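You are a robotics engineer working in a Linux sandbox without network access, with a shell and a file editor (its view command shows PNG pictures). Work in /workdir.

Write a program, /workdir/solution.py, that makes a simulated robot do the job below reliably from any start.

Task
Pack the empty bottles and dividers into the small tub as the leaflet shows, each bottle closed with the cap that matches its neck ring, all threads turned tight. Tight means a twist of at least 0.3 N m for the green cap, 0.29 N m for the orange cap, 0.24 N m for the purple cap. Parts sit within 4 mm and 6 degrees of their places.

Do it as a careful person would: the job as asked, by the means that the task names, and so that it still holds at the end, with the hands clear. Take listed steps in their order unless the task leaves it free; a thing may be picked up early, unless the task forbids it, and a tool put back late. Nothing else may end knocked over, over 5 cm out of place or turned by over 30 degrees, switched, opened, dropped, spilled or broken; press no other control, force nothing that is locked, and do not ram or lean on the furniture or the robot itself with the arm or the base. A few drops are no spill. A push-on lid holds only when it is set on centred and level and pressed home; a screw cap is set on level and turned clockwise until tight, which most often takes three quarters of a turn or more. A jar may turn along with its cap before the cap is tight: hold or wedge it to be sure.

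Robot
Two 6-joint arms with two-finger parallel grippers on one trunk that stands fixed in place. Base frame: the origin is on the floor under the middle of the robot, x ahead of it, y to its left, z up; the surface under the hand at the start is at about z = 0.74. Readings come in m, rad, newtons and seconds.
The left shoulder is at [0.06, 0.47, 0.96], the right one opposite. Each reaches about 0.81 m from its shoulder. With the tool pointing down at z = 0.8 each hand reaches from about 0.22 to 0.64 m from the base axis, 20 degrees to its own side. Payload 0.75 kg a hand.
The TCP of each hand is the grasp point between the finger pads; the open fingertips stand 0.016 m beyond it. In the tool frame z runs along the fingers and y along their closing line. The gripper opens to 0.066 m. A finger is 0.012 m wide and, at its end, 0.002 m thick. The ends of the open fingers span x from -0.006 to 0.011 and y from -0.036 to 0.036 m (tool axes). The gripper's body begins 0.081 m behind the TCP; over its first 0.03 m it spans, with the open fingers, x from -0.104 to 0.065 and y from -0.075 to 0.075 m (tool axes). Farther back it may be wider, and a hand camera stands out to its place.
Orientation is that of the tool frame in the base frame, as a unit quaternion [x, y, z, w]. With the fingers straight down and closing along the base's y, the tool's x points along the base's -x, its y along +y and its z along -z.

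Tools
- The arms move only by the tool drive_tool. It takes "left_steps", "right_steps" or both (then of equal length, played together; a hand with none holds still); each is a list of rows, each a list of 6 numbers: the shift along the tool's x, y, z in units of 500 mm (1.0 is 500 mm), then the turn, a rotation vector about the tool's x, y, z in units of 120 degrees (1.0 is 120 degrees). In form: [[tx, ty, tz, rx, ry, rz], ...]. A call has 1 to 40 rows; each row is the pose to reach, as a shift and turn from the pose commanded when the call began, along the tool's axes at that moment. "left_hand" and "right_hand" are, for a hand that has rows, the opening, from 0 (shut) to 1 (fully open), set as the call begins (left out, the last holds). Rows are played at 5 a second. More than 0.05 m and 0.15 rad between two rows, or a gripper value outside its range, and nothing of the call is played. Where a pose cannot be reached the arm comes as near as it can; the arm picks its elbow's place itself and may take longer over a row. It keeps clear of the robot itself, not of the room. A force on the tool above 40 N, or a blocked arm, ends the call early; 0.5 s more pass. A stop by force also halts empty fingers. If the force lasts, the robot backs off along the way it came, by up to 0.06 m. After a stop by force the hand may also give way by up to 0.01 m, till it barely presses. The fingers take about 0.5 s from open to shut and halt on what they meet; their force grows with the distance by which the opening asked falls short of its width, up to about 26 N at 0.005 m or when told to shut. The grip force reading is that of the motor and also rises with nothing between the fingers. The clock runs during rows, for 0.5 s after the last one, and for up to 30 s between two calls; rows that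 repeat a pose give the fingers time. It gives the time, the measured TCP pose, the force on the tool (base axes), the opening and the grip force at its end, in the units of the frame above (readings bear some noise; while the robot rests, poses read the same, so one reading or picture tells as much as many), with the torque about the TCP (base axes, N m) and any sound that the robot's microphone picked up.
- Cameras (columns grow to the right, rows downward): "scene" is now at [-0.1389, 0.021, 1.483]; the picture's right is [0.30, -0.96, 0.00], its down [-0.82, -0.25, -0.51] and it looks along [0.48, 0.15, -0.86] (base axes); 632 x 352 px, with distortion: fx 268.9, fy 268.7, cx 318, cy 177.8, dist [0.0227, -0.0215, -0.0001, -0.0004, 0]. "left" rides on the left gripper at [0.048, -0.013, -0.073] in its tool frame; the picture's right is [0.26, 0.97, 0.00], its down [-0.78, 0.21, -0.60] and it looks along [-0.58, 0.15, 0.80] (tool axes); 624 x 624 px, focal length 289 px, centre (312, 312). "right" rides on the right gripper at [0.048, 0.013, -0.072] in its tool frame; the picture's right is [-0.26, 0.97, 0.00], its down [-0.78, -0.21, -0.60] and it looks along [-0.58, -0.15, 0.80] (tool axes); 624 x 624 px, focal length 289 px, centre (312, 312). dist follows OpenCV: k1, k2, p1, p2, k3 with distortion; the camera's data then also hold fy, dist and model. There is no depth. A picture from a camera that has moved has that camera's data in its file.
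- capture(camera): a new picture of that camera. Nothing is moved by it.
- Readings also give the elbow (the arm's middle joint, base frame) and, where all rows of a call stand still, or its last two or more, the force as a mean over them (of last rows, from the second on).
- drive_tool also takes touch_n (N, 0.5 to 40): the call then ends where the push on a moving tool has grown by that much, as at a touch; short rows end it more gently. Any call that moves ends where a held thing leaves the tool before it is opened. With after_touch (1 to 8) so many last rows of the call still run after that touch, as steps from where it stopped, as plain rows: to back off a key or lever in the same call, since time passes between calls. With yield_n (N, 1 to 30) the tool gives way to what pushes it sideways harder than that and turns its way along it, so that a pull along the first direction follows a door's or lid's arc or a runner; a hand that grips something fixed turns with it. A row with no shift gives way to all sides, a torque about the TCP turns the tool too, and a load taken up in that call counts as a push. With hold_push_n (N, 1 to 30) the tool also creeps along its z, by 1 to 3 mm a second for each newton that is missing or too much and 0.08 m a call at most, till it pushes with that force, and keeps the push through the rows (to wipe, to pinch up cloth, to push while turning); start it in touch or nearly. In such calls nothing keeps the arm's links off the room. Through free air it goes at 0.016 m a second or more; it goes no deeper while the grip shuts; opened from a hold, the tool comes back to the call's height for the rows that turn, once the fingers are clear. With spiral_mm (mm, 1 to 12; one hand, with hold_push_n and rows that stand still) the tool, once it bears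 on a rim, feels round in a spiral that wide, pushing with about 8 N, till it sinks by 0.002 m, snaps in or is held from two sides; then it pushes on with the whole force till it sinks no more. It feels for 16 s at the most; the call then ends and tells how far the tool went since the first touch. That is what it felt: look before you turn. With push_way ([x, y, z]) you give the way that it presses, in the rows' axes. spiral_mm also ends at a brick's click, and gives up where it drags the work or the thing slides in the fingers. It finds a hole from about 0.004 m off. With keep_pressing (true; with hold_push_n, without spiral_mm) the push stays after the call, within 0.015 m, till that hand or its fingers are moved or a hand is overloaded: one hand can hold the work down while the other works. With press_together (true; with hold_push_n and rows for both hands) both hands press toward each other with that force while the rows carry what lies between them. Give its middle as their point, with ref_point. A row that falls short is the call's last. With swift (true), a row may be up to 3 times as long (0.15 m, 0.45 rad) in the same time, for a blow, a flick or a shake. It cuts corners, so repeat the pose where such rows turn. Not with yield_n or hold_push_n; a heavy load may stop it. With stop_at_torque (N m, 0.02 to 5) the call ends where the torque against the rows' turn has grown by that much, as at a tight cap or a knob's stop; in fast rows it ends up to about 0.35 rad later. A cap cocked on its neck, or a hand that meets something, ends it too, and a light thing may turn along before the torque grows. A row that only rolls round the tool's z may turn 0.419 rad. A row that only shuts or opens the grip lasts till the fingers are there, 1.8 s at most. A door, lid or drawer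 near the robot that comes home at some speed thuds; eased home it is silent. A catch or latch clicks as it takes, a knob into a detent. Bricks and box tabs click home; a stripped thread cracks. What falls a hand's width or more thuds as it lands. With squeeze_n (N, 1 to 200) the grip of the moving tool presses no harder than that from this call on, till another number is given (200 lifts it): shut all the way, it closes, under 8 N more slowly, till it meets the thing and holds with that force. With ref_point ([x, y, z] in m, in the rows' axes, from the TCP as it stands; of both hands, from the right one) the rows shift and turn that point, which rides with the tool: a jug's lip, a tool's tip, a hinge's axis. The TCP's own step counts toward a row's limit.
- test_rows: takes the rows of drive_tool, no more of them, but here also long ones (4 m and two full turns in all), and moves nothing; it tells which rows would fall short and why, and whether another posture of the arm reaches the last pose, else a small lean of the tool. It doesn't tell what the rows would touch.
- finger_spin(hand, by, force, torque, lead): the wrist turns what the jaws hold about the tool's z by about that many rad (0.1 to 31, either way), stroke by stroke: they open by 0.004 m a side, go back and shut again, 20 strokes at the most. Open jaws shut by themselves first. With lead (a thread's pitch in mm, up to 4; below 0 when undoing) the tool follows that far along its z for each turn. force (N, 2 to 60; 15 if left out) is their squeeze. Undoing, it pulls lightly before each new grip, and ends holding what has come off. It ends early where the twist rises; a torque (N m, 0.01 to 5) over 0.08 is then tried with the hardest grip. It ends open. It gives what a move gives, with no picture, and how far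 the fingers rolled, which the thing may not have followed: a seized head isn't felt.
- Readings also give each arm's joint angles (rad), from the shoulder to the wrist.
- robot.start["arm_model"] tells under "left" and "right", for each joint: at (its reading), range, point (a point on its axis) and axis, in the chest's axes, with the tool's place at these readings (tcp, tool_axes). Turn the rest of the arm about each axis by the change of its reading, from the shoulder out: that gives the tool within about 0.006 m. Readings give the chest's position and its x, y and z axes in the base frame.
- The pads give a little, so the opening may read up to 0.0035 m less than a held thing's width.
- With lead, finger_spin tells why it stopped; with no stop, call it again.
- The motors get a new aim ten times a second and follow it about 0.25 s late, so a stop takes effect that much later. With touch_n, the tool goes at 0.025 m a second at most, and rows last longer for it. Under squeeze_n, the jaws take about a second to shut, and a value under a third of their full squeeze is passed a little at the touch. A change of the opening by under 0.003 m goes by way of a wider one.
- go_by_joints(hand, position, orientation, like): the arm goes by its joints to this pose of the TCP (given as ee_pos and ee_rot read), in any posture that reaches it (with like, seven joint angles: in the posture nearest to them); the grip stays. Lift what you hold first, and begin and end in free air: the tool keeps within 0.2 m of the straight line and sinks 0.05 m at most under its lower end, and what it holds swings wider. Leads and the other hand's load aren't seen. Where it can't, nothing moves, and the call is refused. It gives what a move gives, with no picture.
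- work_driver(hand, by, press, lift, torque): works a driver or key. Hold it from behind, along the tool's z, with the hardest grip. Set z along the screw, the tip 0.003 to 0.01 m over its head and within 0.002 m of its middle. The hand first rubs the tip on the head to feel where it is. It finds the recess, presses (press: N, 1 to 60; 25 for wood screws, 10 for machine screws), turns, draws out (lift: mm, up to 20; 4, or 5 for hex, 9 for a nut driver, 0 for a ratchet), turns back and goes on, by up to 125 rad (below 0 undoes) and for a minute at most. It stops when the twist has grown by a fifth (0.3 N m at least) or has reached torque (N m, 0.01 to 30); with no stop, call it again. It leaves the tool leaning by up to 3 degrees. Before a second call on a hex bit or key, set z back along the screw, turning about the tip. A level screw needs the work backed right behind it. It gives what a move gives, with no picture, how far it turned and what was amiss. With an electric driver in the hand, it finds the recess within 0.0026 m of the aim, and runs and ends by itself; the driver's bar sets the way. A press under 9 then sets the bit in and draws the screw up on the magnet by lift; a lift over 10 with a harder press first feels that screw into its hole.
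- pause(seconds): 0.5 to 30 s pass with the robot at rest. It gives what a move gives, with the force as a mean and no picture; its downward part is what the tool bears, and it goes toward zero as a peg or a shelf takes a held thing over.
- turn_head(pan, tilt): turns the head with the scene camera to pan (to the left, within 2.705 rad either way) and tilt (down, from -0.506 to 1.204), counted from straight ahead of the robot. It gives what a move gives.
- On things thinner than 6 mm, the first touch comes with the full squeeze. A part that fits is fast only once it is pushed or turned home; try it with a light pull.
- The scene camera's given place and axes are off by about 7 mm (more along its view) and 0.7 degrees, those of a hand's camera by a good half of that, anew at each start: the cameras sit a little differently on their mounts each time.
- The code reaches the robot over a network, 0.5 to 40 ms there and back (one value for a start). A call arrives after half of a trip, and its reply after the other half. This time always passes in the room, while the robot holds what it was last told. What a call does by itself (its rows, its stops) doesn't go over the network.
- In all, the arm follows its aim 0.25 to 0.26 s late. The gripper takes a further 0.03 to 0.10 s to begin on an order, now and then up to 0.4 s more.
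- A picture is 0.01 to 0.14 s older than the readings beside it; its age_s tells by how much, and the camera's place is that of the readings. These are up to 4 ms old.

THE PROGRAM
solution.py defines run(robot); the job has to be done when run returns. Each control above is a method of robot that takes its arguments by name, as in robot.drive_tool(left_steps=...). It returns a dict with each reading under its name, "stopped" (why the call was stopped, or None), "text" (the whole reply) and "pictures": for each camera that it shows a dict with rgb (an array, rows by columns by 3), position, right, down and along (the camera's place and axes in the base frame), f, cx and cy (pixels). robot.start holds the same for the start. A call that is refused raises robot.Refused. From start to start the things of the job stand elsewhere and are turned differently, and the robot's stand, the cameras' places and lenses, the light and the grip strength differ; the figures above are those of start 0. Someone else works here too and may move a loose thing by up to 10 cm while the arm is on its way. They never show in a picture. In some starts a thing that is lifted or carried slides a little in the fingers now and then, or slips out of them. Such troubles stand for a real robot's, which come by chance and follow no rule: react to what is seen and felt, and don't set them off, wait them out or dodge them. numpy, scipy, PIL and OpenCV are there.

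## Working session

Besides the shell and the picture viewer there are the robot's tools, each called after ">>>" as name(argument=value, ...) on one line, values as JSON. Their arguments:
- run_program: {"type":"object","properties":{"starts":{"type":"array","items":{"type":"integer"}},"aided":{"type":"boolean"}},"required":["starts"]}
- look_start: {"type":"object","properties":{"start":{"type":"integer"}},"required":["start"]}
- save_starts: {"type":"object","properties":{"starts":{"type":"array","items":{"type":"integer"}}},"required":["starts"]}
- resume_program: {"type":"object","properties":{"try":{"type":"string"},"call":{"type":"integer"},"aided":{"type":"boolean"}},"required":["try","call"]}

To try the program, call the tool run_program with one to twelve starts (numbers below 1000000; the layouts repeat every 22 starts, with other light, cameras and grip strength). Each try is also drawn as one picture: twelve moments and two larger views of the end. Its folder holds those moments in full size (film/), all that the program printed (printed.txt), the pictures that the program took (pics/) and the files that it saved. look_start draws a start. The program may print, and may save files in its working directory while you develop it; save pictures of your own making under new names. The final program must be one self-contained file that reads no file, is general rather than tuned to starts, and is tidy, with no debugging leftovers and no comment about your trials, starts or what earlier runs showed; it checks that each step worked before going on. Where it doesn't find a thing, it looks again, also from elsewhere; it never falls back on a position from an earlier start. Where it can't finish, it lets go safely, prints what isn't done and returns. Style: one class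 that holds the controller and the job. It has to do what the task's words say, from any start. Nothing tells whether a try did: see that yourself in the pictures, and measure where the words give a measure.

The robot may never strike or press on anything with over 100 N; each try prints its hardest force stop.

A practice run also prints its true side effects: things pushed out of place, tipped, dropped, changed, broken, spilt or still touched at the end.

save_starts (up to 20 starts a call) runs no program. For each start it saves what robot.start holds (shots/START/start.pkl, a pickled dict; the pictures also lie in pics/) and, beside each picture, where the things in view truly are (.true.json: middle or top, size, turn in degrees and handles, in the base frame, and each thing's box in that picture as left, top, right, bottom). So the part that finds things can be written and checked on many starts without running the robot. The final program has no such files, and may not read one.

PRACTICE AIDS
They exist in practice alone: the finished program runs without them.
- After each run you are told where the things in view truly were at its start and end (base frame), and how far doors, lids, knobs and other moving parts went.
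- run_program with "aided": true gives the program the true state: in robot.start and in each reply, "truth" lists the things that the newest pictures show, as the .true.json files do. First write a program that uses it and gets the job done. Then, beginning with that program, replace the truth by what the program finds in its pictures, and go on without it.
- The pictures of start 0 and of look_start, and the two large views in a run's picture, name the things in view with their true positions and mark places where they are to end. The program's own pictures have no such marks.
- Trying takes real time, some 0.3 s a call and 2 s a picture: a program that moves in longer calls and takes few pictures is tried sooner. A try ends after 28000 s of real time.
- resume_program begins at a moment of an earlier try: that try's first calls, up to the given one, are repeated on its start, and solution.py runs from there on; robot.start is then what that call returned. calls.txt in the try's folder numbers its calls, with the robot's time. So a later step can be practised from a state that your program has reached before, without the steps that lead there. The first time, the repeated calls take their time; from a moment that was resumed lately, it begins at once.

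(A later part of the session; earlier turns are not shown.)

>>> run_program(starts=[66,69,71,72,73,74,75,77,78,81,84,87], aided=true)

```text
start 66: the program ran to its end; ended at 1779 s after 1087 calls; force stops 0; side effects: none; picture: runs/033_start66/film.png
truly, at the start (base frame, m): small tub middle [0.526, 0.101, 0.785], turned 82.0 degrees; long divider middle [0.393, 0.102, 0.796], turned -103.0 degrees; short divider middle [0.323, 0.117, 0.796], turned -103.0 degrees; short divider middle [0.358, 0.11, 0.796], turned -103.0 degrees; small lime bottle middle [0.494, 0.287, 0.767], turned 95.0 degrees; small lime bottle middle [0.571, -0.322, 0.767], turned 89.0 degrees; small peach bottle middle [0.483, -0.188, 0.767], turned -92.0 degrees; small peach bottle middle [0.53, 0.51, 0.767], turned -90.0 degrees; small cherry bottle middle [0.533, 0.383, 0.767], turned 90.0 degrees; small cherry bottle middle [0.522, -0.071, 0.767], turned 90.0 degrees; green cap middle [0.326, -0.209, 0.747], turned -88.0 degrees; green cap middle [0.363, 0.238, 0.747], turned -87.0 degrees; orange cap middle [0.303, 0.454, 0.747], turned -90.0 degrees; orange cap middle [0.306, -0.049, 0.747], turned -93.0 degrees; purple cap middle [0.358, -0.283, 0.747], turned -91.0 degrees; purple cap middle [0.329, 0.388, 0.747], turned -91.0 degrees
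truly, at the end (base frame, m): small tub middle [0.386, -0.172, 0.785], turned -156.0 degrees; long divider middle [0.387, -0.173, 0.792], turned 24.0 degrees; short divider middle [0.417, -0.159, 0.792], turned 114.0 degrees; short divider middle [0.356, -0.186, 0.792], turned 114.0 degrees; small lime bottle middle [0.462, -0.173, 0.838], turned 130.0 degrees; small lime bottle middle [0.435, -0.113, 0.838], turned -78.0 degrees; small peach bottle middle [0.375, -0.141, 0.838], turned -21.0 degrees; small peach bottle middle [0.402, -0.201, 0.838], turned 99.0 degrees; small cherry bottle middle [0.34, -0.227, 0.838], turned 109.0 degrees; small cherry bottle middle [0.314, -0.167, 0.838], turned -50.0 degrees; green cap middle [0.462, -0.173, 0.928], turned -175.0 degrees; green cap middle [0.435, -0.113, 0.928], turned -4.0 degrees; orange cap middle [0.375, -0.141, 0.928], turned -48.0 degrees; orange cap middle [0.402, -0.201, 0.928], turned -105.0 degrees; purple cap middle [0.34, -0.227, 0.928], turned -139.0 degrees; purple cap middle [0.314, -0.167, 0.928], turned -30.0 degrees

start 69: the program ran to its end; ended at 1768 s after 1044 calls; force stops 0; side effects: none; picture: runs/033_start69/film.png
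truly, at the start (base frame, m): small tub middle [0.587, -0.052, 0.785], turned 30.0 degrees; long divider middle [0.391, -0.031, 0.796], turned -72.0 degrees; short divider middle [0.322, -0.054, 0.796], turned -72.0 degrees; short divider middle [0.356, -0.043, 0.796], turned -72.0 degrees; small lime bottle middle [0.501, 0.142, 0.767], turned 90.0 degrees; small lime bottle middle [0.53, -0.432, 0.767], turned 90.0 degrees; small peach bottle middle [0.561, -0.328, 0.767], turned -89.0 degrees; small peach bottle middle [0.572, 0.352, 0.767], turned -88.0 degrees; small cherry bottle middle [0.487, 0.23, 0.767], turned 92.0 degrees; small cherry bottle middle [0.509, -0.226, 0.767], turned 89.0 degrees; green cap middle [0.293, -0.338, 0.747], turned -93.0 degrees; green cap middle [0.317, 0.126, 0.747], turned -86.0 degrees; orange cap middle [0.343, 0.303, 0.747], turned -87.0 degrees; orange cap middle [0.369, -0.216, 0.747], turned -91.0 degrees; purple cap middle [0.334, -0.443, 0.747], turned -89.0 degrees; purple cap middle [0.33, 0.239, 0.747], turned -92.0 degrees
truly, at the end (base frame, m): small tub middle [0.374, 0.174, 0.785], turned 151.0 degrees; long divider middle [0.374, 0.174, 0.792], turned 151.0 degrees; short divider middle [0.402, 0.159, 0.792], turned 61.0 degrees; short divider middle [0.345, 0.19, 0.792], turned 61.0 degrees; small lime bottle middle [0.418, 0.114, 0.838], turned 127.0 degrees; small lime bottle middle [0.447, 0.17, 0.838], turned -71.0 degrees; small peach bottle middle [0.39, 0.203, 0.838], turned -77.0 degrees; small peach bottle middle [0.359, 0.145, 0.838], turned 74.0 degrees; small cherry bottle middle [0.302, 0.178, 0.838], turned 60.0 degrees; small cherry bottle middle [0.335, 0.234, 0.838], turned -102.0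 degrees; green cap middle [0.418, 0.114, 0.928], turned -131.0 degrees; green cap middle [0.447, 0.17, 0.928], turned -16.0 degrees; orange cap middle [0.39, 0.203, 0.928], turned 65.0 degrees; orange cap middle [0.359, 0.145, 0.928], turned -154.0 degrees; purple cap middle [0.302, 0.178, 0.928], turned -140.0 degrees; purple cap middle [0.335, 0.234, 0.928], turned -178.0 degrees

start 71: the program ran to its end; ended at 1952 s after 1183 calls; force stops 0; side effects: none; picture: runs/033_start71/film.png
truly, at the start (base frame, m): small tub middle [0.587, 0.043, 0.785], turned -93.0 degrees; long divider middle [0.448, 0.025, 0.796], turned -61.0 degrees; short divider middle [0.385, -0.01, 0.796], turned -61.0 degrees; short divider middle [0.416, 0.007, 0.796], turned -61.0 degrees; small lime bottle middle [0.58, 0.232, 0.767], turned 91.0 degrees; small lime bottle middle [0.567, -0.371, 0.767], turned 84.0 degrees; small peach bottle middle [0.585, -0.249, 0.767], turned -93.0 degrees; small peach bottle middle [0.581, 0.446, 0.767], turned -83.0 degrees; small cherry bottle middle [0.525, 0.328, 0.767], turned 92.0 degrees; small cherry bottle middle [0.549, -0.122, 0.767], turned 91.0 degrees; green cap middle [0.377, -0.251, 0.747], turned -92.0 degrees; green cap middle [0.416, 0.207, 0.747], turned -92.0 degrees; orange cap middle [0.414, 0.396, 0.747], turned -91.0 degrees; orange cap middle [0.421, -0.136, 0.747], turned -86.0 degrees; purple cap middle [0.368, -0.344, 0.747], turned -89.0 degrees; purple cap middle [0.352, 0.335, 0.747], turned -90.0 degrees
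truly, at the end (base frame, m): small tub middle [0.419, -0.197, 0.785], turned 24.0 degrees; long divider middle [0.419, -0.198, 0.792], turned 24.0 degrees; short divider middle [0.449, -0.184, 0.792], turned 114.0 degrees; short divider middle [0.389, -0.211, 0.792], turned 114.0 degrees; small lime bottle middle [0.491, -0.198, 0.838], turned 135.0 degrees; small lime bottle middle [0.464, -0.139, 0.838], turned -78.0 degrees; small peach bottle middle [0.407, -0.167, 0.838], turned -53.0 degrees; small peach bottle middle [0.433, -0.228, 0.838], turned 99.0 degrees; small cherry bottle middle [0.374, -0.253, 0.838], turned 108.0 degrees; small cherry bottle middle [0.348, -0.195, 0.838], turned -90.0 degrees; green cap middle [0.491, -0.198, 0.928], turned -95.0 degrees; green cap middle [0.464, -0.139, 0.928], turned -122.0 degrees; orange cap middle [0.407, -0.167, 0.928], turned 130.0 degrees; orange cap middle [0.433, -0.228, 0.928], turned 136.0 degrees; purple cap middle [0.374, -0.253, 0.928], turned -37.0 degrees; purple cap middle [0.348, -0.195, 0.928], turned 150.0 degrees

start 72: the program ran to its end; ended at 2297 s after 1373 calls; force stops 0; side effects: none; picture: runs/033_start72/film.png
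truly, at the start (base frame, m): small tub middle [0.645, -0.084, 0.785], turned 96.0 degrees; long divider middle [0.394, -0.09, 0.796], turned -117.0 degrees; short divider middle [0.33, -0.057, 0.796], turned -117.0 degrees; short divider middle [0.362, -0.074, 0.796], turned -117.0 degrees; small lime bottle middle [0.504, 0.092, 0.767], turned 93.0 degrees; small lime bottle middle [0.57, -0.486, 0.767], turned 94.0 degrees; small peach bottle middle [0.515, -0.381, 0.767], turned -91.0 degrees; small peach bottle middle [0.522, 0.288, 0.767], turned -89.0 degrees; small cherry bottle middle [0.524, 0.185, 0.767], turned 91.0 degrees; small cherry bottle middle [0.492, -0.266, 0.767], turned 86.0 degrees; green cap middle [0.317, -0.397, 0.747], turned -90.0 degrees; green cap middle [0.318, 0.055, 0.747], turned -82.0 degrees; orange cap middle [0.322, 0.258, 0.747], turned -89.0 degrees; orange cap middle [0.306, -0.275, 0.747], turned -92.0 degrees; purple cap middle [0.36, -0.485, 0.747], turned -90.0 degrees; purple cap middle [0.332, 0.205, 0.747], turned -95.0 degrees
truly, at the end (base frame, m): small tub middle [0.384, 0.168, 0.785], turned -30.0 degrees; long divider middle [0.385, 0.169, 0.792], turned 150.0 degrees; short divider middle [0.356, 0.185, 0.792], turned 60.0 degrees; short divider middle [0.413, 0.153, 0.792], turned 60.0 degrees; small lime bottle middle [0.313, 0.173, 0.838], turned 137.0 degrees; small lime bottle middle [0.346, 0.229, 0.838], turned -84.0 degrees; small peach bottle middle [0.403, 0.198, 0.838], turned -135.0 degrees; small peach bottle middle [0.37, 0.141, 0.838], turned 135.0 degrees; small cherry bottle middle [0.425, 0.109, 0.838], turned 95.0 degrees; small cherry bottle middle [0.458, 0.165, 0.838], turned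 -105.0 degrees; green cap middle [0.313, 0.173, 0.928], turned -149.0 degrees; green cap middle [0.346, 0.229, 0.928], turned -55.0 degrees; orange cap middle [0.403, 0.198, 0.928], turned -162.0 degrees; orange cap middle [0.37, 0.141, 0.928], turned 174.0 degrees; purple cap middle [0.425, 0.109, 0.928], turned -126.0 degrees; purple cap middle [0.458, 0.165, 0.928], turned 165.0 degrees

start 73: the program ran to its end; ended at 1490 s after 891 calls; force stops 0; side effects: none; picture: runs/033_start73/film.png
truly, at the start (base frame, m): small tub middle [0.548, -0.003, 0.785], turned 179.0 degrees; long divider middle [0.376, -0.011, 0.796], turned -70.0 degrees; short divider middle [0.309, -0.036, 0.796], turned -70.0 degrees; short divider middle [0.343, -0.023, 0.796], turned -70.0 degrees; small lime bottle middle [0.558, 0.145, 0.767], turned 90.0 degrees; small lime bottle middle [0.648, -0.391, 0.767], turned 99.0 degrees; small peach bottle middle [0.586, -0.24, 0.767], turned -85.0 degrees; small peach bottle middle [0.562, 0.368, 0.767], turned -94.0 degrees; small cherry bottle middle [0.496, 0.258, 0.767], turned 100.0 degrees; small cherry bottle middle [0.569, -0.138, 0.767], turned 93.0 degrees; green cap middle [0.349, -0.335, 0.747], turned -93.0 degrees; green cap middle [0.348, 0.125, 0.747], turned -77.0 degrees; orange cap middle [0.324, 0.373, 0.747], turned -83.0 degrees; orange cap middle [0.294, -0.172, 0.747], turned -97.0 degrees; purple cap middle [0.438, -0.429, 0.747], turned -81.0 degrees; purple cap middle [0.353, 0.31, 0.747], turned -88.0 degrees
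truly, at the end (base frame, m): small tub middle [0.466, 0.103, 0.785], turned -9.0 degrees; long divider middle [0.465, 0.102, 0.792], turned 171.0 degrees; short divider middle [0.498, 0.098, 0.792], turned 81.0 degrees; short divider middle [0.434, 0.108, 0.792], turned 81.0 degrees; small lime bottle middle [0.523, 0.062, 0.838], turned 126.0 degrees; small lime bottle middle [0.537, 0.125, 0.838], turned -93.0 degrees; small peach bottle middle [0.472, 0.133, 0.838], turned -59.0 degrees; small peach bottle middle [0.456, -0.43, 0.782], turned -113.0 degrees; small cherry bottle middle [0.394, 0.083, 0.838], turned 98.0 degrees; small cherry bottle middle [0.405, 0.146, 0.838], turned -73.0 degrees; green cap middle [0.523, 0.062, 0.928], turned -112.0 degrees; green cap middle [0.537, 0.125, 0.928], turned 117.0 degrees; orange cap middle [0.472, 0.133, 0.928], turned 165.0 degrees; orange cap middle [0.371, -0.455, 0.797], turned -66.0 degrees; purple cap middle [0.438, -0.429, 0.748], turned -81.0 degrees; purple cap middle [0.405, 0.146, 0.928], turned 113.0 degrees
Stopped early: the purple cap is nowhere to be seen.
Not done: one purple cap is not in its place.

start 74: the program ran to its end; ended at 2120 s after 1288 calls; force stops 1, the hardest at 42 N; side effects: none; picture: runs/033_start74/film.png
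truly, at the start (base frame, m): small tub middle [0.56, -0.108, 0.785], turned 13.0 degrees; long divider middle [0.387, -0.052, 0.796], turned -97.0 degrees; short divider middle [0.316, -0.043, 0.796], turned -97.0 degrees; short divider middle [0.351, -0.047, 0.796], turned -97.0 degrees; small lime bottle middle [0.568, 0.071, 0.767], turned 92.0 degrees; small lime bottle middle [0.617, -0.489, 0.767], turned 89.0 degrees; small peach bottle middle [0.62, -0.369, 0.767], turned -87.0 degrees; small peach bottle middle [0.573, 0.344, 0.767], turned -85.0 degrees; small cherry bottle middle [0.579, 0.163, 0.767], turned 89.0 degrees; small cherry bottle middle [0.563, -0.265, 0.767], turned 95.0 degrees; green cap middle [0.374, -0.415, 0.747], turned -91.0 degrees; green cap middle [0.416, 0.073, 0.747], turned -87.0 degrees; orange cap middle [0.385, 0.255, 0.747], turned -85.0 degrees; orange cap middle [0.394, -0.231, 0.747], turned -88.0 degrees; purple cap middle [0.39, -0.501, 0.747], turned -92.0 degrees; purple cap middle [0.33, 0.175, 0.747], turned -86.0 degrees
truly, at the end (base frame, m): small tub middle [0.372, 0.163, 0.785], turned 148.0 degrees; long divider middle [0.372, 0.163, 0.792], turned 148.0 degrees; short divider middle [0.399, 0.146, 0.792], turned 58.0 degrees; short divider middle [0.345, 0.18, 0.792], turned 58.0 degrees; small lime bottle middle [0.409, 0.1, 0.838], turned 131.0 degrees; small lime bottle middle [0.446, 0.156, 0.838], turned -78.0 degrees; small peach bottle middle [0.39, 0.189, 0.838], turned -88.0 degrees; small peach bottle middle [0.355, 0.134, 0.838], turned 75.0 degrees; small cherry bottle middle [0.299, 0.17, 0.838], turned 77.0 degrees; small cherry bottle middle [0.334, 0.226, 0.838], turned -101.0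 degrees; green cap middle [0.409, 0.1, 0.928], turned -132.0 degrees; green cap middle [0.446, 0.156, 0.928], turned 99.0 degrees; orange cap middle [0.39, 0.189, 0.928], turned 173.0 degrees; orange cap middle [0.355, 0.134, 0.928], turned -149.0 degrees; purple cap middle [0.299, 0.17, 0.928], turned -109.0 degrees; purple cap middle [0.334, 0.226, 0.928], turned 162.0 degrees

start 75: the program ran to its end; ended at 1711 s after 1040 calls; force stops 0; side effects: none; picture: runs/033_start75/film.png
truly, at the start (base frame, m): small tub middle [0.574, 0.025, 0.785], turned 9.0 degrees; long divider middle [0.373, 0.09, 0.796], turned -88.0 degrees; short divider middle [0.301, 0.087, 0.796], turned -88.0 degrees; short divider middle [0.337, 0.088, 0.796], turned -88.0 degrees; small lime bottle middle [0.507, 0.222, 0.767], turned 91.0 degrees; small lime bottle middle [0.521, -0.353, 0.767], turned 90.0 degrees; small peach bottle middle [0.592, -0.265, 0.767], turned -88.0 degrees; small peach bottle middle [0.541, 0.432, 0.767], turned -92.0 degrees; small cherry bottle middle [0.534, 0.326, 0.767], turned 91.0 degrees; small cherry bottle middle [0.557, -0.119, 0.767], turned 97.0 degrees; green cap middle [0.304, -0.26, 0.747], turned -92.0 degrees; green cap middle [0.311, 0.206, 0.747], turned -86.0 degrees; orange cap middle [0.368, 0.363, 0.747], turned -86.0 degrees; orange cap middle [0.295, -0.118, 0.747], turned -95.0 degrees; purple cap middle [0.366, -0.343, 0.747], turned -90.0 degrees; purple cap middle [0.314, 0.316, 0.747], turned -84.0 degrees
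truly, at the end (base frame, m): small tub middle [0.394, -0.176, 0.785], turned -157.0 degrees; long divider middle [0.395, -0.176, 0.792], turned 23.0 degrees; short divider middle [0.424, -0.163, 0.792], turned 113.0 degrees; short divider middle [0.364, -0.189, 0.792], turned 113.0 degrees; small lime bottle middle [0.468, -0.18, 0.838], turned 128.0 degrees; small lime bottle middle [0.442, -0.119, 0.838], turned -39.0 degrees; small peach bottle middle [0.383, -0.145, 0.838], turned -24.0 degrees; small peach bottle middle [0.409, -0.205, 0.838], turned 98.0 degrees; small cherry bottle middle [0.347, -0.229, 0.838], turned 109.0 degrees; small cherry bottle middle [0.322, -0.168, 0.838], turned -51.0 degrees; green cap middle [0.468, -0.18, 0.928], turned -99.0 degrees; green cap middle [0.442, -0.119, 0.928], turned 4.0 degrees; orange cap middle [0.383, -0.145, 0.928], turned -28.0 degrees; orange cap middle [0.409, -0.205, 0.928], turned 146.0 degrees; purple cap middle [0.347, -0.229, 0.928], turned 155.0 degrees; purple cap middle [0.322, -0.168, 0.928], turned -8.0 degrees

start 77: the program ran to its end; ended at 1775 s after 1059 calls; force stops 0; side effects: none; picture: runs/033_start77/film.png
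truly, at the start (base frame, m): small tub middle [0.523, 0.006, 0.785], turned -90.0 degrees; long divider middle [0.395, 0.026, 0.796], turned -66.0 degrees; short divider middle [0.33, -0.004, 0.796], turned -66.0 degrees; short divider middle [0.362, 0.011, 0.796], turned -66.0 degrees; small lime bottle middle [0.524, 0.184, 0.767], turned 92.0 degrees; small lime bottle middle [0.532, -0.383, 0.767], turned 85.0 degrees; small peach bottle middle [0.54, -0.257, 0.767], turned -87.0 degrees; small peach bottle middle [0.7, 0.378, 0.767], turned -94.0 degrees; small cherry bottle middle [0.536, 0.274, 0.767], turned 90.0 degrees; small cherry bottle middle [0.57, -0.164, 0.767], turned 87.0 degrees; green cap middle [0.331, -0.303, 0.747], turned -91.0 degrees; green cap middle [0.371, 0.192, 0.747], turned -91.0 degrees; orange cap middle [0.303, 0.366, 0.747], turned -85.0 degrees; orange cap middle [0.435, -0.164, 0.747], turned -97.0 degrees; purple cap middle [0.358, -0.392, 0.747], turned -91.0 degrees; purple cap middle [0.401, 0.304, 0.747], turned -94.0 degrees
truly, at the end (base frame, m): small tub middle [0.392, -0.19, 0.785], turned 19.0 degrees; long divider middle [0.393, -0.19, 0.792], turned -161.0 degrees; short divider middle [0.423, -0.18, 0.792], turned 109.0 degrees; short divider middle [0.362, -0.201, 0.792], turned 109.0 degrees; small lime bottle middle [0.464, -0.197, 0.838], turned 98.0 degrees; small lime bottle middle [0.442, -0.137, 0.838], turned -54.0 degrees; small peach bottle middle [0.381, -0.16, 0.838], turned -55.0 degrees; small peach bottle middle [0.403, -0.219, 0.838], turned 94.0 degrees; small cherry bottle middle [0.341, -0.241, 0.838], turned 121.0 degrees; small cherry bottle middle [0.321, -0.179, 0.838], turned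 -58.0 degrees; green cap middle [0.464, -0.197, 0.928], turned -82.0 degrees; green cap middle [0.442, -0.137, 0.928], turned 57.0 degrees; orange cap middle [0.381, -0.16, 0.928], turned 14.0 degrees; orange cap middle [0.403, -0.219, 0.928], turned 125.0 degrees; purple cap middle [0.341, -0.241, 0.928], turned 174.0 degrees; purple cap middle [0.321, -0.179, 0.928], turned 41.0 degrees

start 78: the program ran to its end; ended at 1948 s after 1151 calls; force stops 0; side effects: none; picture: runs/033_start78/film.png
truly, at the start (base frame, m): small tub middle [0.563, 0.119, 0.785], turned -93.0 degrees; long divider middle [0.384, 0.046, 0.796], turned -82.0 degrees; short divider middle [0.313, 0.036, 0.796], turned -82.0 degrees; short divider middle [0.349, 0.041, 0.796], turned -82.0 degrees; small lime bottle middle [0.564, 0.285, 0.767], turned 90.0 degrees; small lime bottle middle [0.505, -0.304, 0.767], turned 86.0 degrees; small peach bottle middle [0.548, -0.192, 0.767], turned -86.0 degrees; small peach bottle middle [0.459, 0.488, 0.767], turned -80.0 degrees; small cherry bottle middle [0.492, 0.386, 0.767], turned 91.0 degrees; small cherry bottle middle [0.54, -0.064, 0.767], turned 90.0 degrees; green cap middle [0.358, -0.196, 0.747], turned -93.0 degrees; green cap middle [0.327, 0.266, 0.747], turned -90.0 degrees; orange cap middle [0.297, 0.426, 0.747], turned -84.0 degrees; orange cap middle [0.333, -0.101, 0.747], turned -83.0 degrees; purple cap middle [0.333, -0.285, 0.747], turned -90.0 degrees; purple cap middle [0.352, 0.397, 0.747], turned -91.0 degrees
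truly, at the end (base frame, m): small tub middle [0.389, -0.18, 0.785], turned 22.0 degrees; long divider middle [0.389, -0.181, 0.792], turned 22.0 degrees; short divider middle [0.42, -0.168, 0.792], turned 112.0 degrees; short divider middle [0.359, -0.193, 0.792], turned 112.0 degrees; small lime bottle middle [0.461, -0.185, 0.838], turned 141.0 degrees; small lime bottle middle [0.439, -0.124, 0.838], turned -97.0 degrees; small peach bottle middle [0.378, -0.147, 0.838], turned -55.0 degrees; small peach bottle middle [0.401, -0.21, 0.838], turned 126.0 degrees; small cherry bottle middle [0.34, -0.232, 0.838], turned 126.0 degrees; small cherry bottle middle [0.317, -0.172, 0.838], turned -55.0 degrees; green cap middle [0.461, -0.185, 0.928], turned -168.0 degrees; green cap middle [0.439, -0.124, 0.928], turned 91.0 degrees; orange cap middle [0.378, -0.147, 0.928], turned 65.0 degrees; orange cap middle [0.401, -0.21, 0.928], turned 149.0 degrees; purple cap middle [0.34, -0.232, 0.928], turned 83.0 degrees; purple cap middle [0.317, -0.172, 0.928], turned 58.0 degrees

start 81: the program ran to its end; ended at 2021 s after 1214 calls; force stops 0; side effects: none; picture: runs/033_start81/film.png
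truly, at the start (base frame, m): small tub middle [0.504, -0.045, 0.785], turned -92.0 degrees; long divider middle [0.349, -0.088, 0.796], turned -88.0 degrees; short divider middle [0.277, -0.091, 0.796], turned -88.0 degrees; short divider middle [0.313, -0.09, 0.796], turned -88.0 degrees; small lime bottle middle [0.493, 0.138, 0.767], turned 88.0 degrees; small lime bottle middle [0.469, -0.451, 0.767], turned 80.0 degrees; small peach bottle middle [0.399, -0.335, 0.767], turned -100.0 degrees; small peach bottle middle [0.474, 0.345, 0.767], turned -84.0 degrees; small cherry bottle middle [0.492, 0.236, 0.767], turned 90.0 degrees; small cherry bottle middle [0.478, -0.233, 0.767], turned 89.0 degrees; green cap middle [0.268, -0.334, 0.747], turned -95.0 degrees; green cap middle [0.356, 0.136, 0.747], turned -96.0 degrees; orange cap middle [0.309, 0.326, 0.747], turned -98.0 degrees; orange cap middle [0.312, -0.236, 0.747], turned -87.0 degrees; purple cap middle [0.321, -0.432, 0.747], turned -91.0 degrees; purple cap middle [0.298, 0.232, 0.747], turned -92.0 degrees
truly, at the end (base frame, m): small tub middle [0.374, 0.168, 0.785], turned 149.0 degrees; long divider middle [0.373, 0.168, 0.792], turned 149.0 degrees; short divider middle [0.346, 0.186, 0.792], turned 59.0 degrees; short divider middle [0.402, 0.151, 0.792], turned 59.0 degrees; small lime bottle middle [0.302, 0.176, 0.838], turned 107.0 degrees; small lime bottle middle [0.335, 0.232, 0.838], turned -78.0 degrees; small peach bottle middle [0.39, 0.197, 0.838], turned -143.0 degrees; small peach bottle middle [0.358, 0.139, 0.838], turned 134.0 degrees; small cherry bottle middle [0.414, 0.107, 0.838], turned 112.0 degrees; small cherry bottle middle [0.446, 0.164, 0.838], turned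 -106.0 degrees; green cap middle [0.302, 0.176, 0.928], turned -34.0 degrees; green cap middle [0.335, 0.232, 0.928], turned -176.0 degrees; orange cap middle [0.39, 0.197, 0.928], turned 82.0 degrees; orange cap middle [0.358, 0.139, 0.928], turned -60.0 degrees; purple cap middle [0.414, 0.107, 0.928], turned -38.0 degrees; purple cap middle [0.446, 0.164, 0.928], turned 116.0 degrees

start 84: the program ran to its end; ended at 1765 s after 1035 calls; force stops 0; side effects: none; picture: runs/033_start84/film.png
truly, at the start (base frame, m): small tub middle [0.61, 0.092, 0.785], turned -84.0 degrees; long divider middle [0.457, 0.084, 0.796], turned -81.0 degrees; short divider middle [0.386, 0.074, 0.796], turned -81.0 degrees; short divider middle [0.421, 0.079, 0.796], turned -81.0 degrees; small lime bottle middle [0.574, 0.287, 0.767], turned 88.0 degrees; small lime bottle middle [0.566, -0.265, 0.767], turned 87.0 degrees; small peach bottle middle [0.581, -0.172, 0.767], turned -92.0 degrees; small peach bottle middle [0.753, 0.41, 0.767], turned -99.0 degrees; small cherry bottle middle [0.546, 0.388, 0.767], turned 89.0 degrees; small cherry bottle middle [0.574, -0.081, 0.767], turned 92.0 degrees; green cap middle [0.346, -0.185, 0.747], turned -95.0 degrees; green cap middle [0.383, 0.303, 0.747], turned -89.0 degrees; orange cap middle [0.4, 0.47, 0.747], turned -90.0 degrees; orange cap middle [0.443, -0.107, 0.747], turned -102.0 degrees; purple cap middle [0.363, -0.277, 0.747], turned -92.0 degrees; purple cap middle [0.371, 0.373, 0.747], turned -89.0 degrees
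truly, at the end (base frame, m): small tub middle [0.411, -0.184, 0.785], turned 24.0 degrees; long divider middle [0.41, -0.185, 0.792], turned 24.0 degrees; short divider middle [0.441, -0.171, 0.792], turned 114.0 degrees; short divider middle [0.38, -0.198, 0.792], turned 114.0 degrees; small lime bottle middle [0.485, -0.185, 0.838], turned 99.0 degrees; small lime bottle middle [0.458, -0.127, 0.838], turned -107.0 degrees; small peach bottle middle [0.399, -0.154, 0.838], turned -30.0 degrees; small peach bottle middle [0.425, -0.213, 0.838], turned 99.0 degrees; small cherry bottle middle [0.365, -0.239, 0.838], turned 122.0 degrees; small cherry bottle middle [0.337, -0.179, 0.838], turned -57.0 degrees; green cap middle [0.485, -0.185, 0.928], turned -154.0 degrees; green cap middle [0.458, -0.127, 0.928], turned 79.0 degrees; orange cap middle [0.399, -0.154, 0.928], turned 31.0 degrees; orange cap middle [0.425, -0.213, 0.928], turned 106.0 degrees; purple cap middle [0.365, -0.239, 0.928], turned 97.0 degrees; purple cap middle [0.337, -0.179, 0.928], turned 61.0 degrees

start 87: the program ran to its end; ended at 1701 s after 1019 calls; force stops 0; side effects: none; picture: runs/033_start87/film.png
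truly, at the start (base frame, m): small tub middle [0.539, -0.043, 0.785], turned -63.0 degrees; long divider middle [0.364, -0.026, 0.796], turned -120.0 degrees; short divider middle [0.301, 0.01, 0.796], turned -120.0 degrees; short divider middle [0.332, -0.008, 0.796], turned -120.0 degrees; small lime bottle middle [0.479, 0.14, 0.767], turned 93.0 degrees; small lime bottle middle [0.442, -0.443, 0.767], turned 83.0 degrees; small peach bottle middle [0.43, -0.337, 0.767], turned -92.0 degrees; small peach bottle middle [0.511, 0.337, 0.767], turned -85.0 degrees; small cherry bottle middle [0.474, 0.235, 0.767], turned 91.0 degrees; small cherry bottle middle [0.518, -0.233, 0.767], turned 91.0 degrees; green cap middle [0.295, -0.35, 0.747], turned -90.0 degrees; green cap middle [0.302, 0.137, 0.747], turned -93.0 degrees; orange cap middle [0.244, 0.303, 0.747], turned -90.0 degrees; orange cap middle [0.337, -0.24, 0.747], turned -88.0 degrees; purple cap middle [0.31, -0.435, 0.747], turned -90.0 degrees; purple cap middle [0.322, 0.225, 0.747], turned -90.0 degrees
truly, at the end (base frame, m): small tub middle [0.368, 0.183, 0.785], turned 152.0 degrees; long divider middle [0.369, 0.183, 0.792], turned -28.0 degrees; short divider middle [0.339, 0.199, 0.792], turned 62.0 degrees; short divider middle [0.398, 0.167, 0.792], turned 62.0 degrees; small lime bottle middle [0.297, 0.184, 0.838], turned 130.0 degrees; small lime bottle middle [0.327, 0.243, 0.838], turned -106.0 degrees; small peach bottle middle [0.385, 0.212, 0.838], turned -133.0 degrees; small peach bottle middle [0.354, 0.155, 0.838], turned 104.0 degrees; small cherry bottle middle [0.411, 0.122, 0.838], turned 128.0 degrees; small cherry bottle middle [0.442, 0.182, 0.838], turned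 -103.0 degrees; green cap middle [0.297, 0.184, 0.928], turned -49.0 degrees; green cap middle [0.327, 0.243, 0.928], turned -158.0 degrees; orange cap middle [0.385, 0.212, 0.928], turned -131.0 degrees; orange cap middle [0.354, 0.155, 0.928], turned -91.0 degrees; purple cap middle [0.411, 0.122, 0.928], turned -33.0 degrees; purple cap middle [0.442, 0.182, 0.928], turned 96.0 degrees
```

```bash
cd /workdir && grep '!!' runs/033_start73/out.txt | cut -c1-200; echo; grep '!!' runs/033_start74/out.txt | cut -c1-200; echo; grep '!!' runs/033_start72/out.txt | cut -c1-200; echo; grep '!!' runs/033_start81/out.txt | cut -c1-200; cat lg.sh; wc -l src/*
```

```text
[496 t=851.8] !! left stopped in row 7 (left hand): the torque grew by the amount asked; the commanded pose is now the measured one [close_bottles close_bottle screw roll play]
[574 t=963.0] !! left stopped in row 6 (left hand): the torque grew by the amount asked; the commanded pose is now the measured one [close_bottles close_bottle screw roll play]
[630 t=1051.3] !! left stopped in row 6 (left hand): the torque grew by the amount asked; the commanded pose is now the measured one [close_bottles close_bottle screw roll play]
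[726 t=1221.9] !! left stopped in row 5 (left hand): the torque grew by the amount asked; the commanded pose is now the measured one [close_bottles close_bottle screw roll play]
[811 t=1356.1] !! left stopped in row 7 (left hand): the torque grew by the amount asked; the commanded pose is now the measured one [close_bottles close_bottle screw roll play]

[169 t=342.9] !! left stopped in row 3 (left hand): the force on the tool passed its limit at 42 N (the readings are from after the stop); the commanded pose is now the measured one [pack bring_tub dr
[601 t=1031.1] !! left stopped in row 6 (left hand): the torque grew by the amount asked; the commanded pose is now the measured one [close_bottles close_bottle screw roll play]
[661 t=1128.3] !! left stopped in row 8 (left hand): the torque grew by the amount asked; the commanded pose is now the measured one [close_bottles close_bottle screw roll play]
[754 t=1256.6] !! left stopped in row 6 (left hand): the torque grew by the amount asked; the commanded pose is now the measured one [close_bottles close_bottle screw roll play]
[943 t=1574.1] !! left stopped in row 7 (left hand): the torque grew by the amount asked; the commanded pose is now the measured one [close_bottles close_bottle screw roll play]
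[1039 t=1725.9] !! left stopped in row 6 (left hand): the torque grew by the amount asked; the commanded pose is now the measured one [close_bottles close_bottle screw roll play]
[1123 t=1866.0] !! left stopped in row 6 (left hand): the torque grew by the amount asked; the commanded pose is now the measured one [close_bottles close_bottle screw roll play]

[531 t=927.8] !! left stopped in row 5 (left hand): the torque grew by the amount asked; the commanded pose is now the measured one [close_bottles close_bottle screw roll play]
[594 t=1026.8] !! left stopped in row 9 (left hand): the torque grew by the amount asked; the commanded pose is now the measured one [close_bottles close_bottle screw roll play]
[692 t=1164.1] !! left stopped in row 9 (left hand): the torque grew by the amount asked; the commanded pose is now the measured one [close_bottles close_bottle screw roll play]
[1090 t=1846.7] !! left stopped in row 7 (left hand): the torque grew by the amount asked; the commanded pose is now the measured one [close_bottles close_bottle screw roll play]
[1164 t=1973.5] !! left stopped in row 7 (left hand): the torque grew by the amount asked; the commanded pose is now the measured one [close_bottles close_bottle screw roll play]
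[1250 t=2113.1] !! left stopped in row 6 (left hand): the torque grew by the amount asked; the commanded pose is now the measured one [close_bottles close_bottle screw roll play]

[549 t=926.1] !! left stopped in row 5 (left hand): the torque grew by the amount asked; the commanded pose is now the measured one [close_bottles close_bottle screw roll play]
[624 t=1041.9] !! left stopped in row 12 (left hand): the torque grew by the amount asked; the commanded pose is now the measured one [close_bottles close_bottle screw roll play]
[692 t=1149.3] !! left stopped in row 6 (left hand): the torque grew by the amount asked; the commanded pose is now the measured one [close_bottles close_bottle screw roll play]
[886 t=1506.8] !! left stopped in row 7 (left hand): the torque grew by the amount asked; the commanded pose is now the measured one [close_bottles close_bottle screw roll play]
[1007 t=1686.4] !! left stopped in row 7 (left hand): the torque grew by the amount asked; the commanded pose is now the measured one [close_bottles close_bottle screw roll play]
[1081 t=1812.7] !! left stopped in row 7 (left hand): the torque grew by the amount asked; the commanded pose is now the measured one [close_bottles close_bottle screw roll play]
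# lg.sh folder from to [exclude-regex]
awk -F'[][ ]' -v a=$2 -v b=$3 '$2>=a && $2<=b' runs/$1/out.txt | grep -v "^\[[0-9]* t=[0-9.]*\] \(${4:-lower\|candidate}\)" | sed -E 's/ t=[0-9.]+//; s/-?[0-9.]+e-[0-9]+/0/g; s/the commanded pose is now the measured one//; s/cap\/bottle yaw/yaws/' | cut -c1-${5:-190}
   179 src/a_geometry.py
   160 src/b_things.py
   238 src/c_pictures.py
    80 src/d_search.py
    37 src/k_class.py
   271 src/m_motion.py
   316 src/n_seeing.py
   291 src/p_handling.py
   165 src/q_tub.py
    33 src/r_dividers.py
    28 src/s_bottles.py
   200 src/t_caps.py
   110 src/u_finish.py
    73 src/z_dev.py
     2 src/z_run.py
  2183 total
```

```bash
cd /workdir && cat src/t_caps.py
```

```text
    # ---- Caps ----

    def plan_cap(self, cap, bottle):
        """The capping hand comes straight down, its wrist wound back for a long clockwise stroke."""
        hand, grasps = self.capper, cap_grasps([0])
        targets = shift(*mouth(bottle)) @ turn(2, rad(np.arange(0, 360, 15)))
        wound = -SIDE[hand] * inverse(hand, targets @ grasps.poses[0, 0])[0][0, :, 5]
        return self.plan_carry([hand], cap, grasps, targets, 4 * abs(wound + 2.5), [0.035 * Z])

    def pick_up_cap(self, bottle):
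        """Takes a cap for the bottle; one that lies out of reach is passed on by way of the table."""
        for cap in self.all('cap', sort=bottle.sort, place='lost'):
            self.find_again(cap)
        cap = min(self.all('cap', sort=bottle.sort, place='table'),
                  key=lambda cap: norm(cap.pose[:3, 3] - SHOULDER[self.capper]))
        plan = self.plan_cap(cap, bottle)
        for hand in (self.owner(cap), self.capper):
            if plan is None or plan.pick.cost > 9:
                self.put_aside(cap, self.station_room(), self.capper, hand)
                plan = self.plan_cap(cap, bottle)
        return plan if plan and self.take(plan) and self.bring_over(plan) else None

    def plan_hold(self, bottle):
        """The holding arm comes from its own side, just over the dividers."""
        inward = heading(-self.row_of(self.holder) * self.tub.pose[:3, 1])
        yaw, pitch = grid(rad(np.arange(-12, 13, 3)), rad([70, 74, 78, 82]))
        poses = shift(*mouth(bottle)[:2], TABLE + WAIST) @ tool(inward + yaw, pitch, np.pi) @ shift(z=-0.007)
        paths = shift(z=np.array([0.02, 0, 0])) @ poses[:, None] @ shift(z=np.array([-0.062, -0.04, 0]))
        return self.choose(self.holder, paths, (yaw / 0.07) ** 2 + ((pitch - rad(78)) / 0.1) ** 2, 0.062,
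                           self.solids(*self.all('bottle', place='tub')), margin=0.0, comfort=0.01)

    def hold_bottle(self, bottle):
        """The holding arm grips the bottle's body and keeps it down on the tub's floor; tells whether it has it."""
        hand, before, hold = self.holder, mouth(bottle), self.plan_hold(bottle)
        if hold is None:
            return False
        self.travel(hand, hold.joints[0], 0.062)
        if not self.look_at(bottle, hand):
            return False
        _, near, there = shift(*mouth(bottle) - before) @ hold.path
        self.glide(hand, near)
        if not self.in_place(hand):
            return False
        self.glide(hand, there, step=0.012)
        got = self.shut(hand)
        self.tell(bottle, 'hold', got, self.miss(hand) * 1000, hold.cost, hold.room, self.pose(hand)[2, 3])  #dev
        if not 0.047 < got < 0.059:
            return False
        self.arm[hand].aim, self.grip_height = self.joints(hand), self.pose(hand)[2, 3]
        self.dip(hand, 0.005)
        bottle.pose = self.tub.pose @ bottle.seat  # from the side, its distance does not show well
        return True

    def free_bottle(self):
        hand = self.holder
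        if hand and abs(self.pose(hand)[2, 3] - TABLE - WAIST) < 0.015 and not self.arm[hand].held:
            self.grip(hand, 0.062)
            self.glide(hand, shift(z=0.01) @ self.pose(hand) @ shift(z=-0.062), step=0.012)

    def aim_cap(self, plan, bottle, aside):
        """Brings the held cap just over the neck; returns the tool's pose for setting it on, None if one of them is gone.

        It steers by the camera of the capping hand alone, which sees both the cap and the neck's ring.
        """
        hand, arm, goal = self.capper, self.arm[self.capper], None
        for _ in range(6):
            pictures, lifted = [self.snap(hand)], max(self.pose(self.holder)[2, 3] - self.grip_height, 0)
            bottle.pose = shift(z=TABLE + FLOOR + BOTTLE_HALF + lifted - bottle.pose[2, 3]) @ bottle.pose
            if not self.spot(bottle, pictures):
                goal = None
                self.glide(hand, plan.put.path[0])
                continue
            close = self.pose(hand)[2, 3] < plan.put.path[0, 2, 3] - 0.01  # there the ring can pass for the cap's edge
            if not self.check_hold(hand, pictures, bottle, doubt=0.3 if close else 1):
                return None
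            goal = shift(*mouth(bottle) - plan.target[:3, 3]) @ plan.target @ invert(arm.hold) @ shift(*aside)
            miss = self.miss(hand, goal)
            self.tell(arm.held, 'cap hover', miss * 1000, untwist(arm.hold @ plan.grasp)[:3] * 1000)  #dev
            if norm(miss[:2]) < 0.0006 and miss[2] > -0.016:
                break
            self.glide(hand, shift(z=0.012) @ goal)
            self.settle(hand, 0.0005)
        return goal

    def set_cap(self, plan, bottle):
        """Sets the held cap level on the neck; tells whether it has sunk onto the start of the thread."""
        hand, arm = self.capper, self.arm[self.capper]
        if distance(self.pose(hand), plan.put.path[0]) > 0.012:
            self.bring_over(plan)
        for aside in FEEL:
            goal = self.aim_cap(plan, bottle, aside)
            if goal is None:
                break
            self.dip(hand, -self.miss(hand, goal)[2] - 0.002)
            self.note('lower', 0.002, self.miss(hand, goal) * 1000)  #dev
            if self.miss(hand, goal)[2] > -0.005:
                self.glide(hand, shift(z=-0.003) @ goal, rest=(1,))
            self.tell(arm.held, 'cap down', self.miss(hand, goal) * 1000, self.yaws())  #dev
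            if self.miss(hand, goal)[2] > -0.0035:
                return distance(arm.hold, invert(plan.grasp)) < 0.003 or self.regrip(bottle)
            self.glide(hand, shift(z=0.012) @ goal)
        self.glide(hand, shift(z=0.025) @ self.pose(hand))
        return False

    def wrist(self):
        """How far the capping hand is turned clockwise."""
        return -SIDE[self.capper] * self.joints(self.capper)[5]

    def roll(self, angle, sink=0.0, step=0.3, **options):
        """Turns the capping hand about its own axis (clockwise, seen from above) and follows a thread down."""
        hand, count = self.capper, int(abs(angle) / step) + 1
        part = np.arange(1, count + 1) / count
        done = self.play(hand, self.arm[hand].command @ turn(2, angle * part) @ shift(z=sink * part), **options)
        self.arm[hand].aim = self.joints(hand)
        return done

    def regrip(self, bottle, wound=-2.5):
        """Takes a new, square grip of the cap on the bottle, with the wrist wound like this; tells whether it has it."""
        hand, arm = self.capper, self.arm[self.capper]
        centre = (self.pose(hand) @ arm.hold)[:3, 3]
        self.grip(hand, 0.04)
        self.glide(hand, shift(*centre[:2], mouth(bottle)[2] + 0.009) @ tool(heading(-self.pose(hand)[:3, 0])))
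        self.roll(wound - self.wrist(), step=0.4)
        got = self.shut(hand)
        self.note('regrip', got, self.pose(hand)[:3, 3])  #dev
        self.set_held(hand, arm.held, invert(cap_grasps([0]).poses[0, 0]))
        return self.holds(hand) and abs(got - arm.held_width) < 0.002

    def tighten(self, wanted):
        """Turns on in small steps; returns the greatest twist, less the wrist's own friction."""
        hand, most = self.capper, 0.0
        for _ in range(20):
            self.roll(rad(1.5))
            first = self.state[hand + '_ft_torque'][2]
            self.play(hand, [self.arm[hand].command] * 2)
            most = max(most, (first + self.state[hand + '_ft_torque'][2]) / 2 - 0.05)
            self.note('tighten', first, self.state[hand + '_ft_torque'][2], self.state[self.holder + '_ft_torque'][2], self.width(self.holder), self.yaws())  #dev
            if most > wanted or self.wrist() > 2.9:
                break
        return most

    def screw(self, cap, bottle):
        """Turns the cap stroke by stroke until it is tight; one that jams early or never takes is taken off again."""
        turned = 0.0
        for stroke in range(5):
            if stroke and not self.regrip(bottle):
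                break
            start = self.wrist()
            free = self.roll(2.7 - start, 0.002, 0.1 if stroke else 0.25, stop_at_torque=0.14)
            turned += self.wrist() - start
            self.tell(cap, 'stroke', np.degrees(turned), free, self.pose(self.capper)[:3, 3], self.yaws())  #dev
            if turned > rad(850) or not free and turned < rad(200):
                break
            if not free:
                cap.twist = max(cap.twist, self.tighten(TIGHT[cap.sort] + 0.1))
            if cap.twist > TIGHT[cap.sort] + 0.04:
                break
        if cap.twist < TIGHT[cap.sort] / 2:
            self.unscrew(bottle, min(turned, rad(450)))
            return False
        self.let_go(self.capper, 0.042, 'tub')
        cap.seat = shift(*bottle.seat[:3, 3] + (BOTTLE_HALF - 0.004) * Z)
        cap.place, cap.pose = 'tub', self.tub.pose @ cap.seat
        self.tell(cap, 'closed', cap.twist)  #dev
        return True

    def unscrew(self, bottle, angle):
        """Turns the held cap back by that much and lifts it off."""
        for stroke in range(3):
            if stroke and self.holds(self.capper):
                self.regrip(bottle, 2.5)
            part = min(angle + 0.2, self.wrist() + 2.7)
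            self.roll(-part, -0.0004 * part, 0.2)
            angle -= part
            if angle < 0:
                break
        self.glide(self.capper, shift(z=0.04) @ self.pose(self.capper), step=0.008)

    def close_bottle(self, colour):
        """Screws a cap onto the bottle in the holding arm's row, while that arm keeps the bottle from turning."""
        for attempt in range(6):
            self.bring_tub(slack=6 - 2 * attempt)
            bottle = self.in_cell(colour, self.row_of(self.holder))
            plan = self.plan_hold(bottle) and self.pick_up_cap(bottle)
            if plan is None:
                continue
            closed = self.hold_bottle(bottle) and self.set_cap(plan, bottle) and self.screw(plan.thing, bottle)
            self.free_bottle()
            if closed:
                return
            self.lay_back(plan)
        raise RuntimeError('a bottle could not be closed with its %s cap' % colour)

    def close_bottles(self):
        """The holding arm reaches only the nearer row, so the tub is turned round for the other one."""
        for turns in (0, 1):
            self.bring_tub(turns)
            for colour in COLUMNS:
                self.close_bottle(colour)
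                self.checkpoint('cap%d%s' % (turns, colour))  #dev
```

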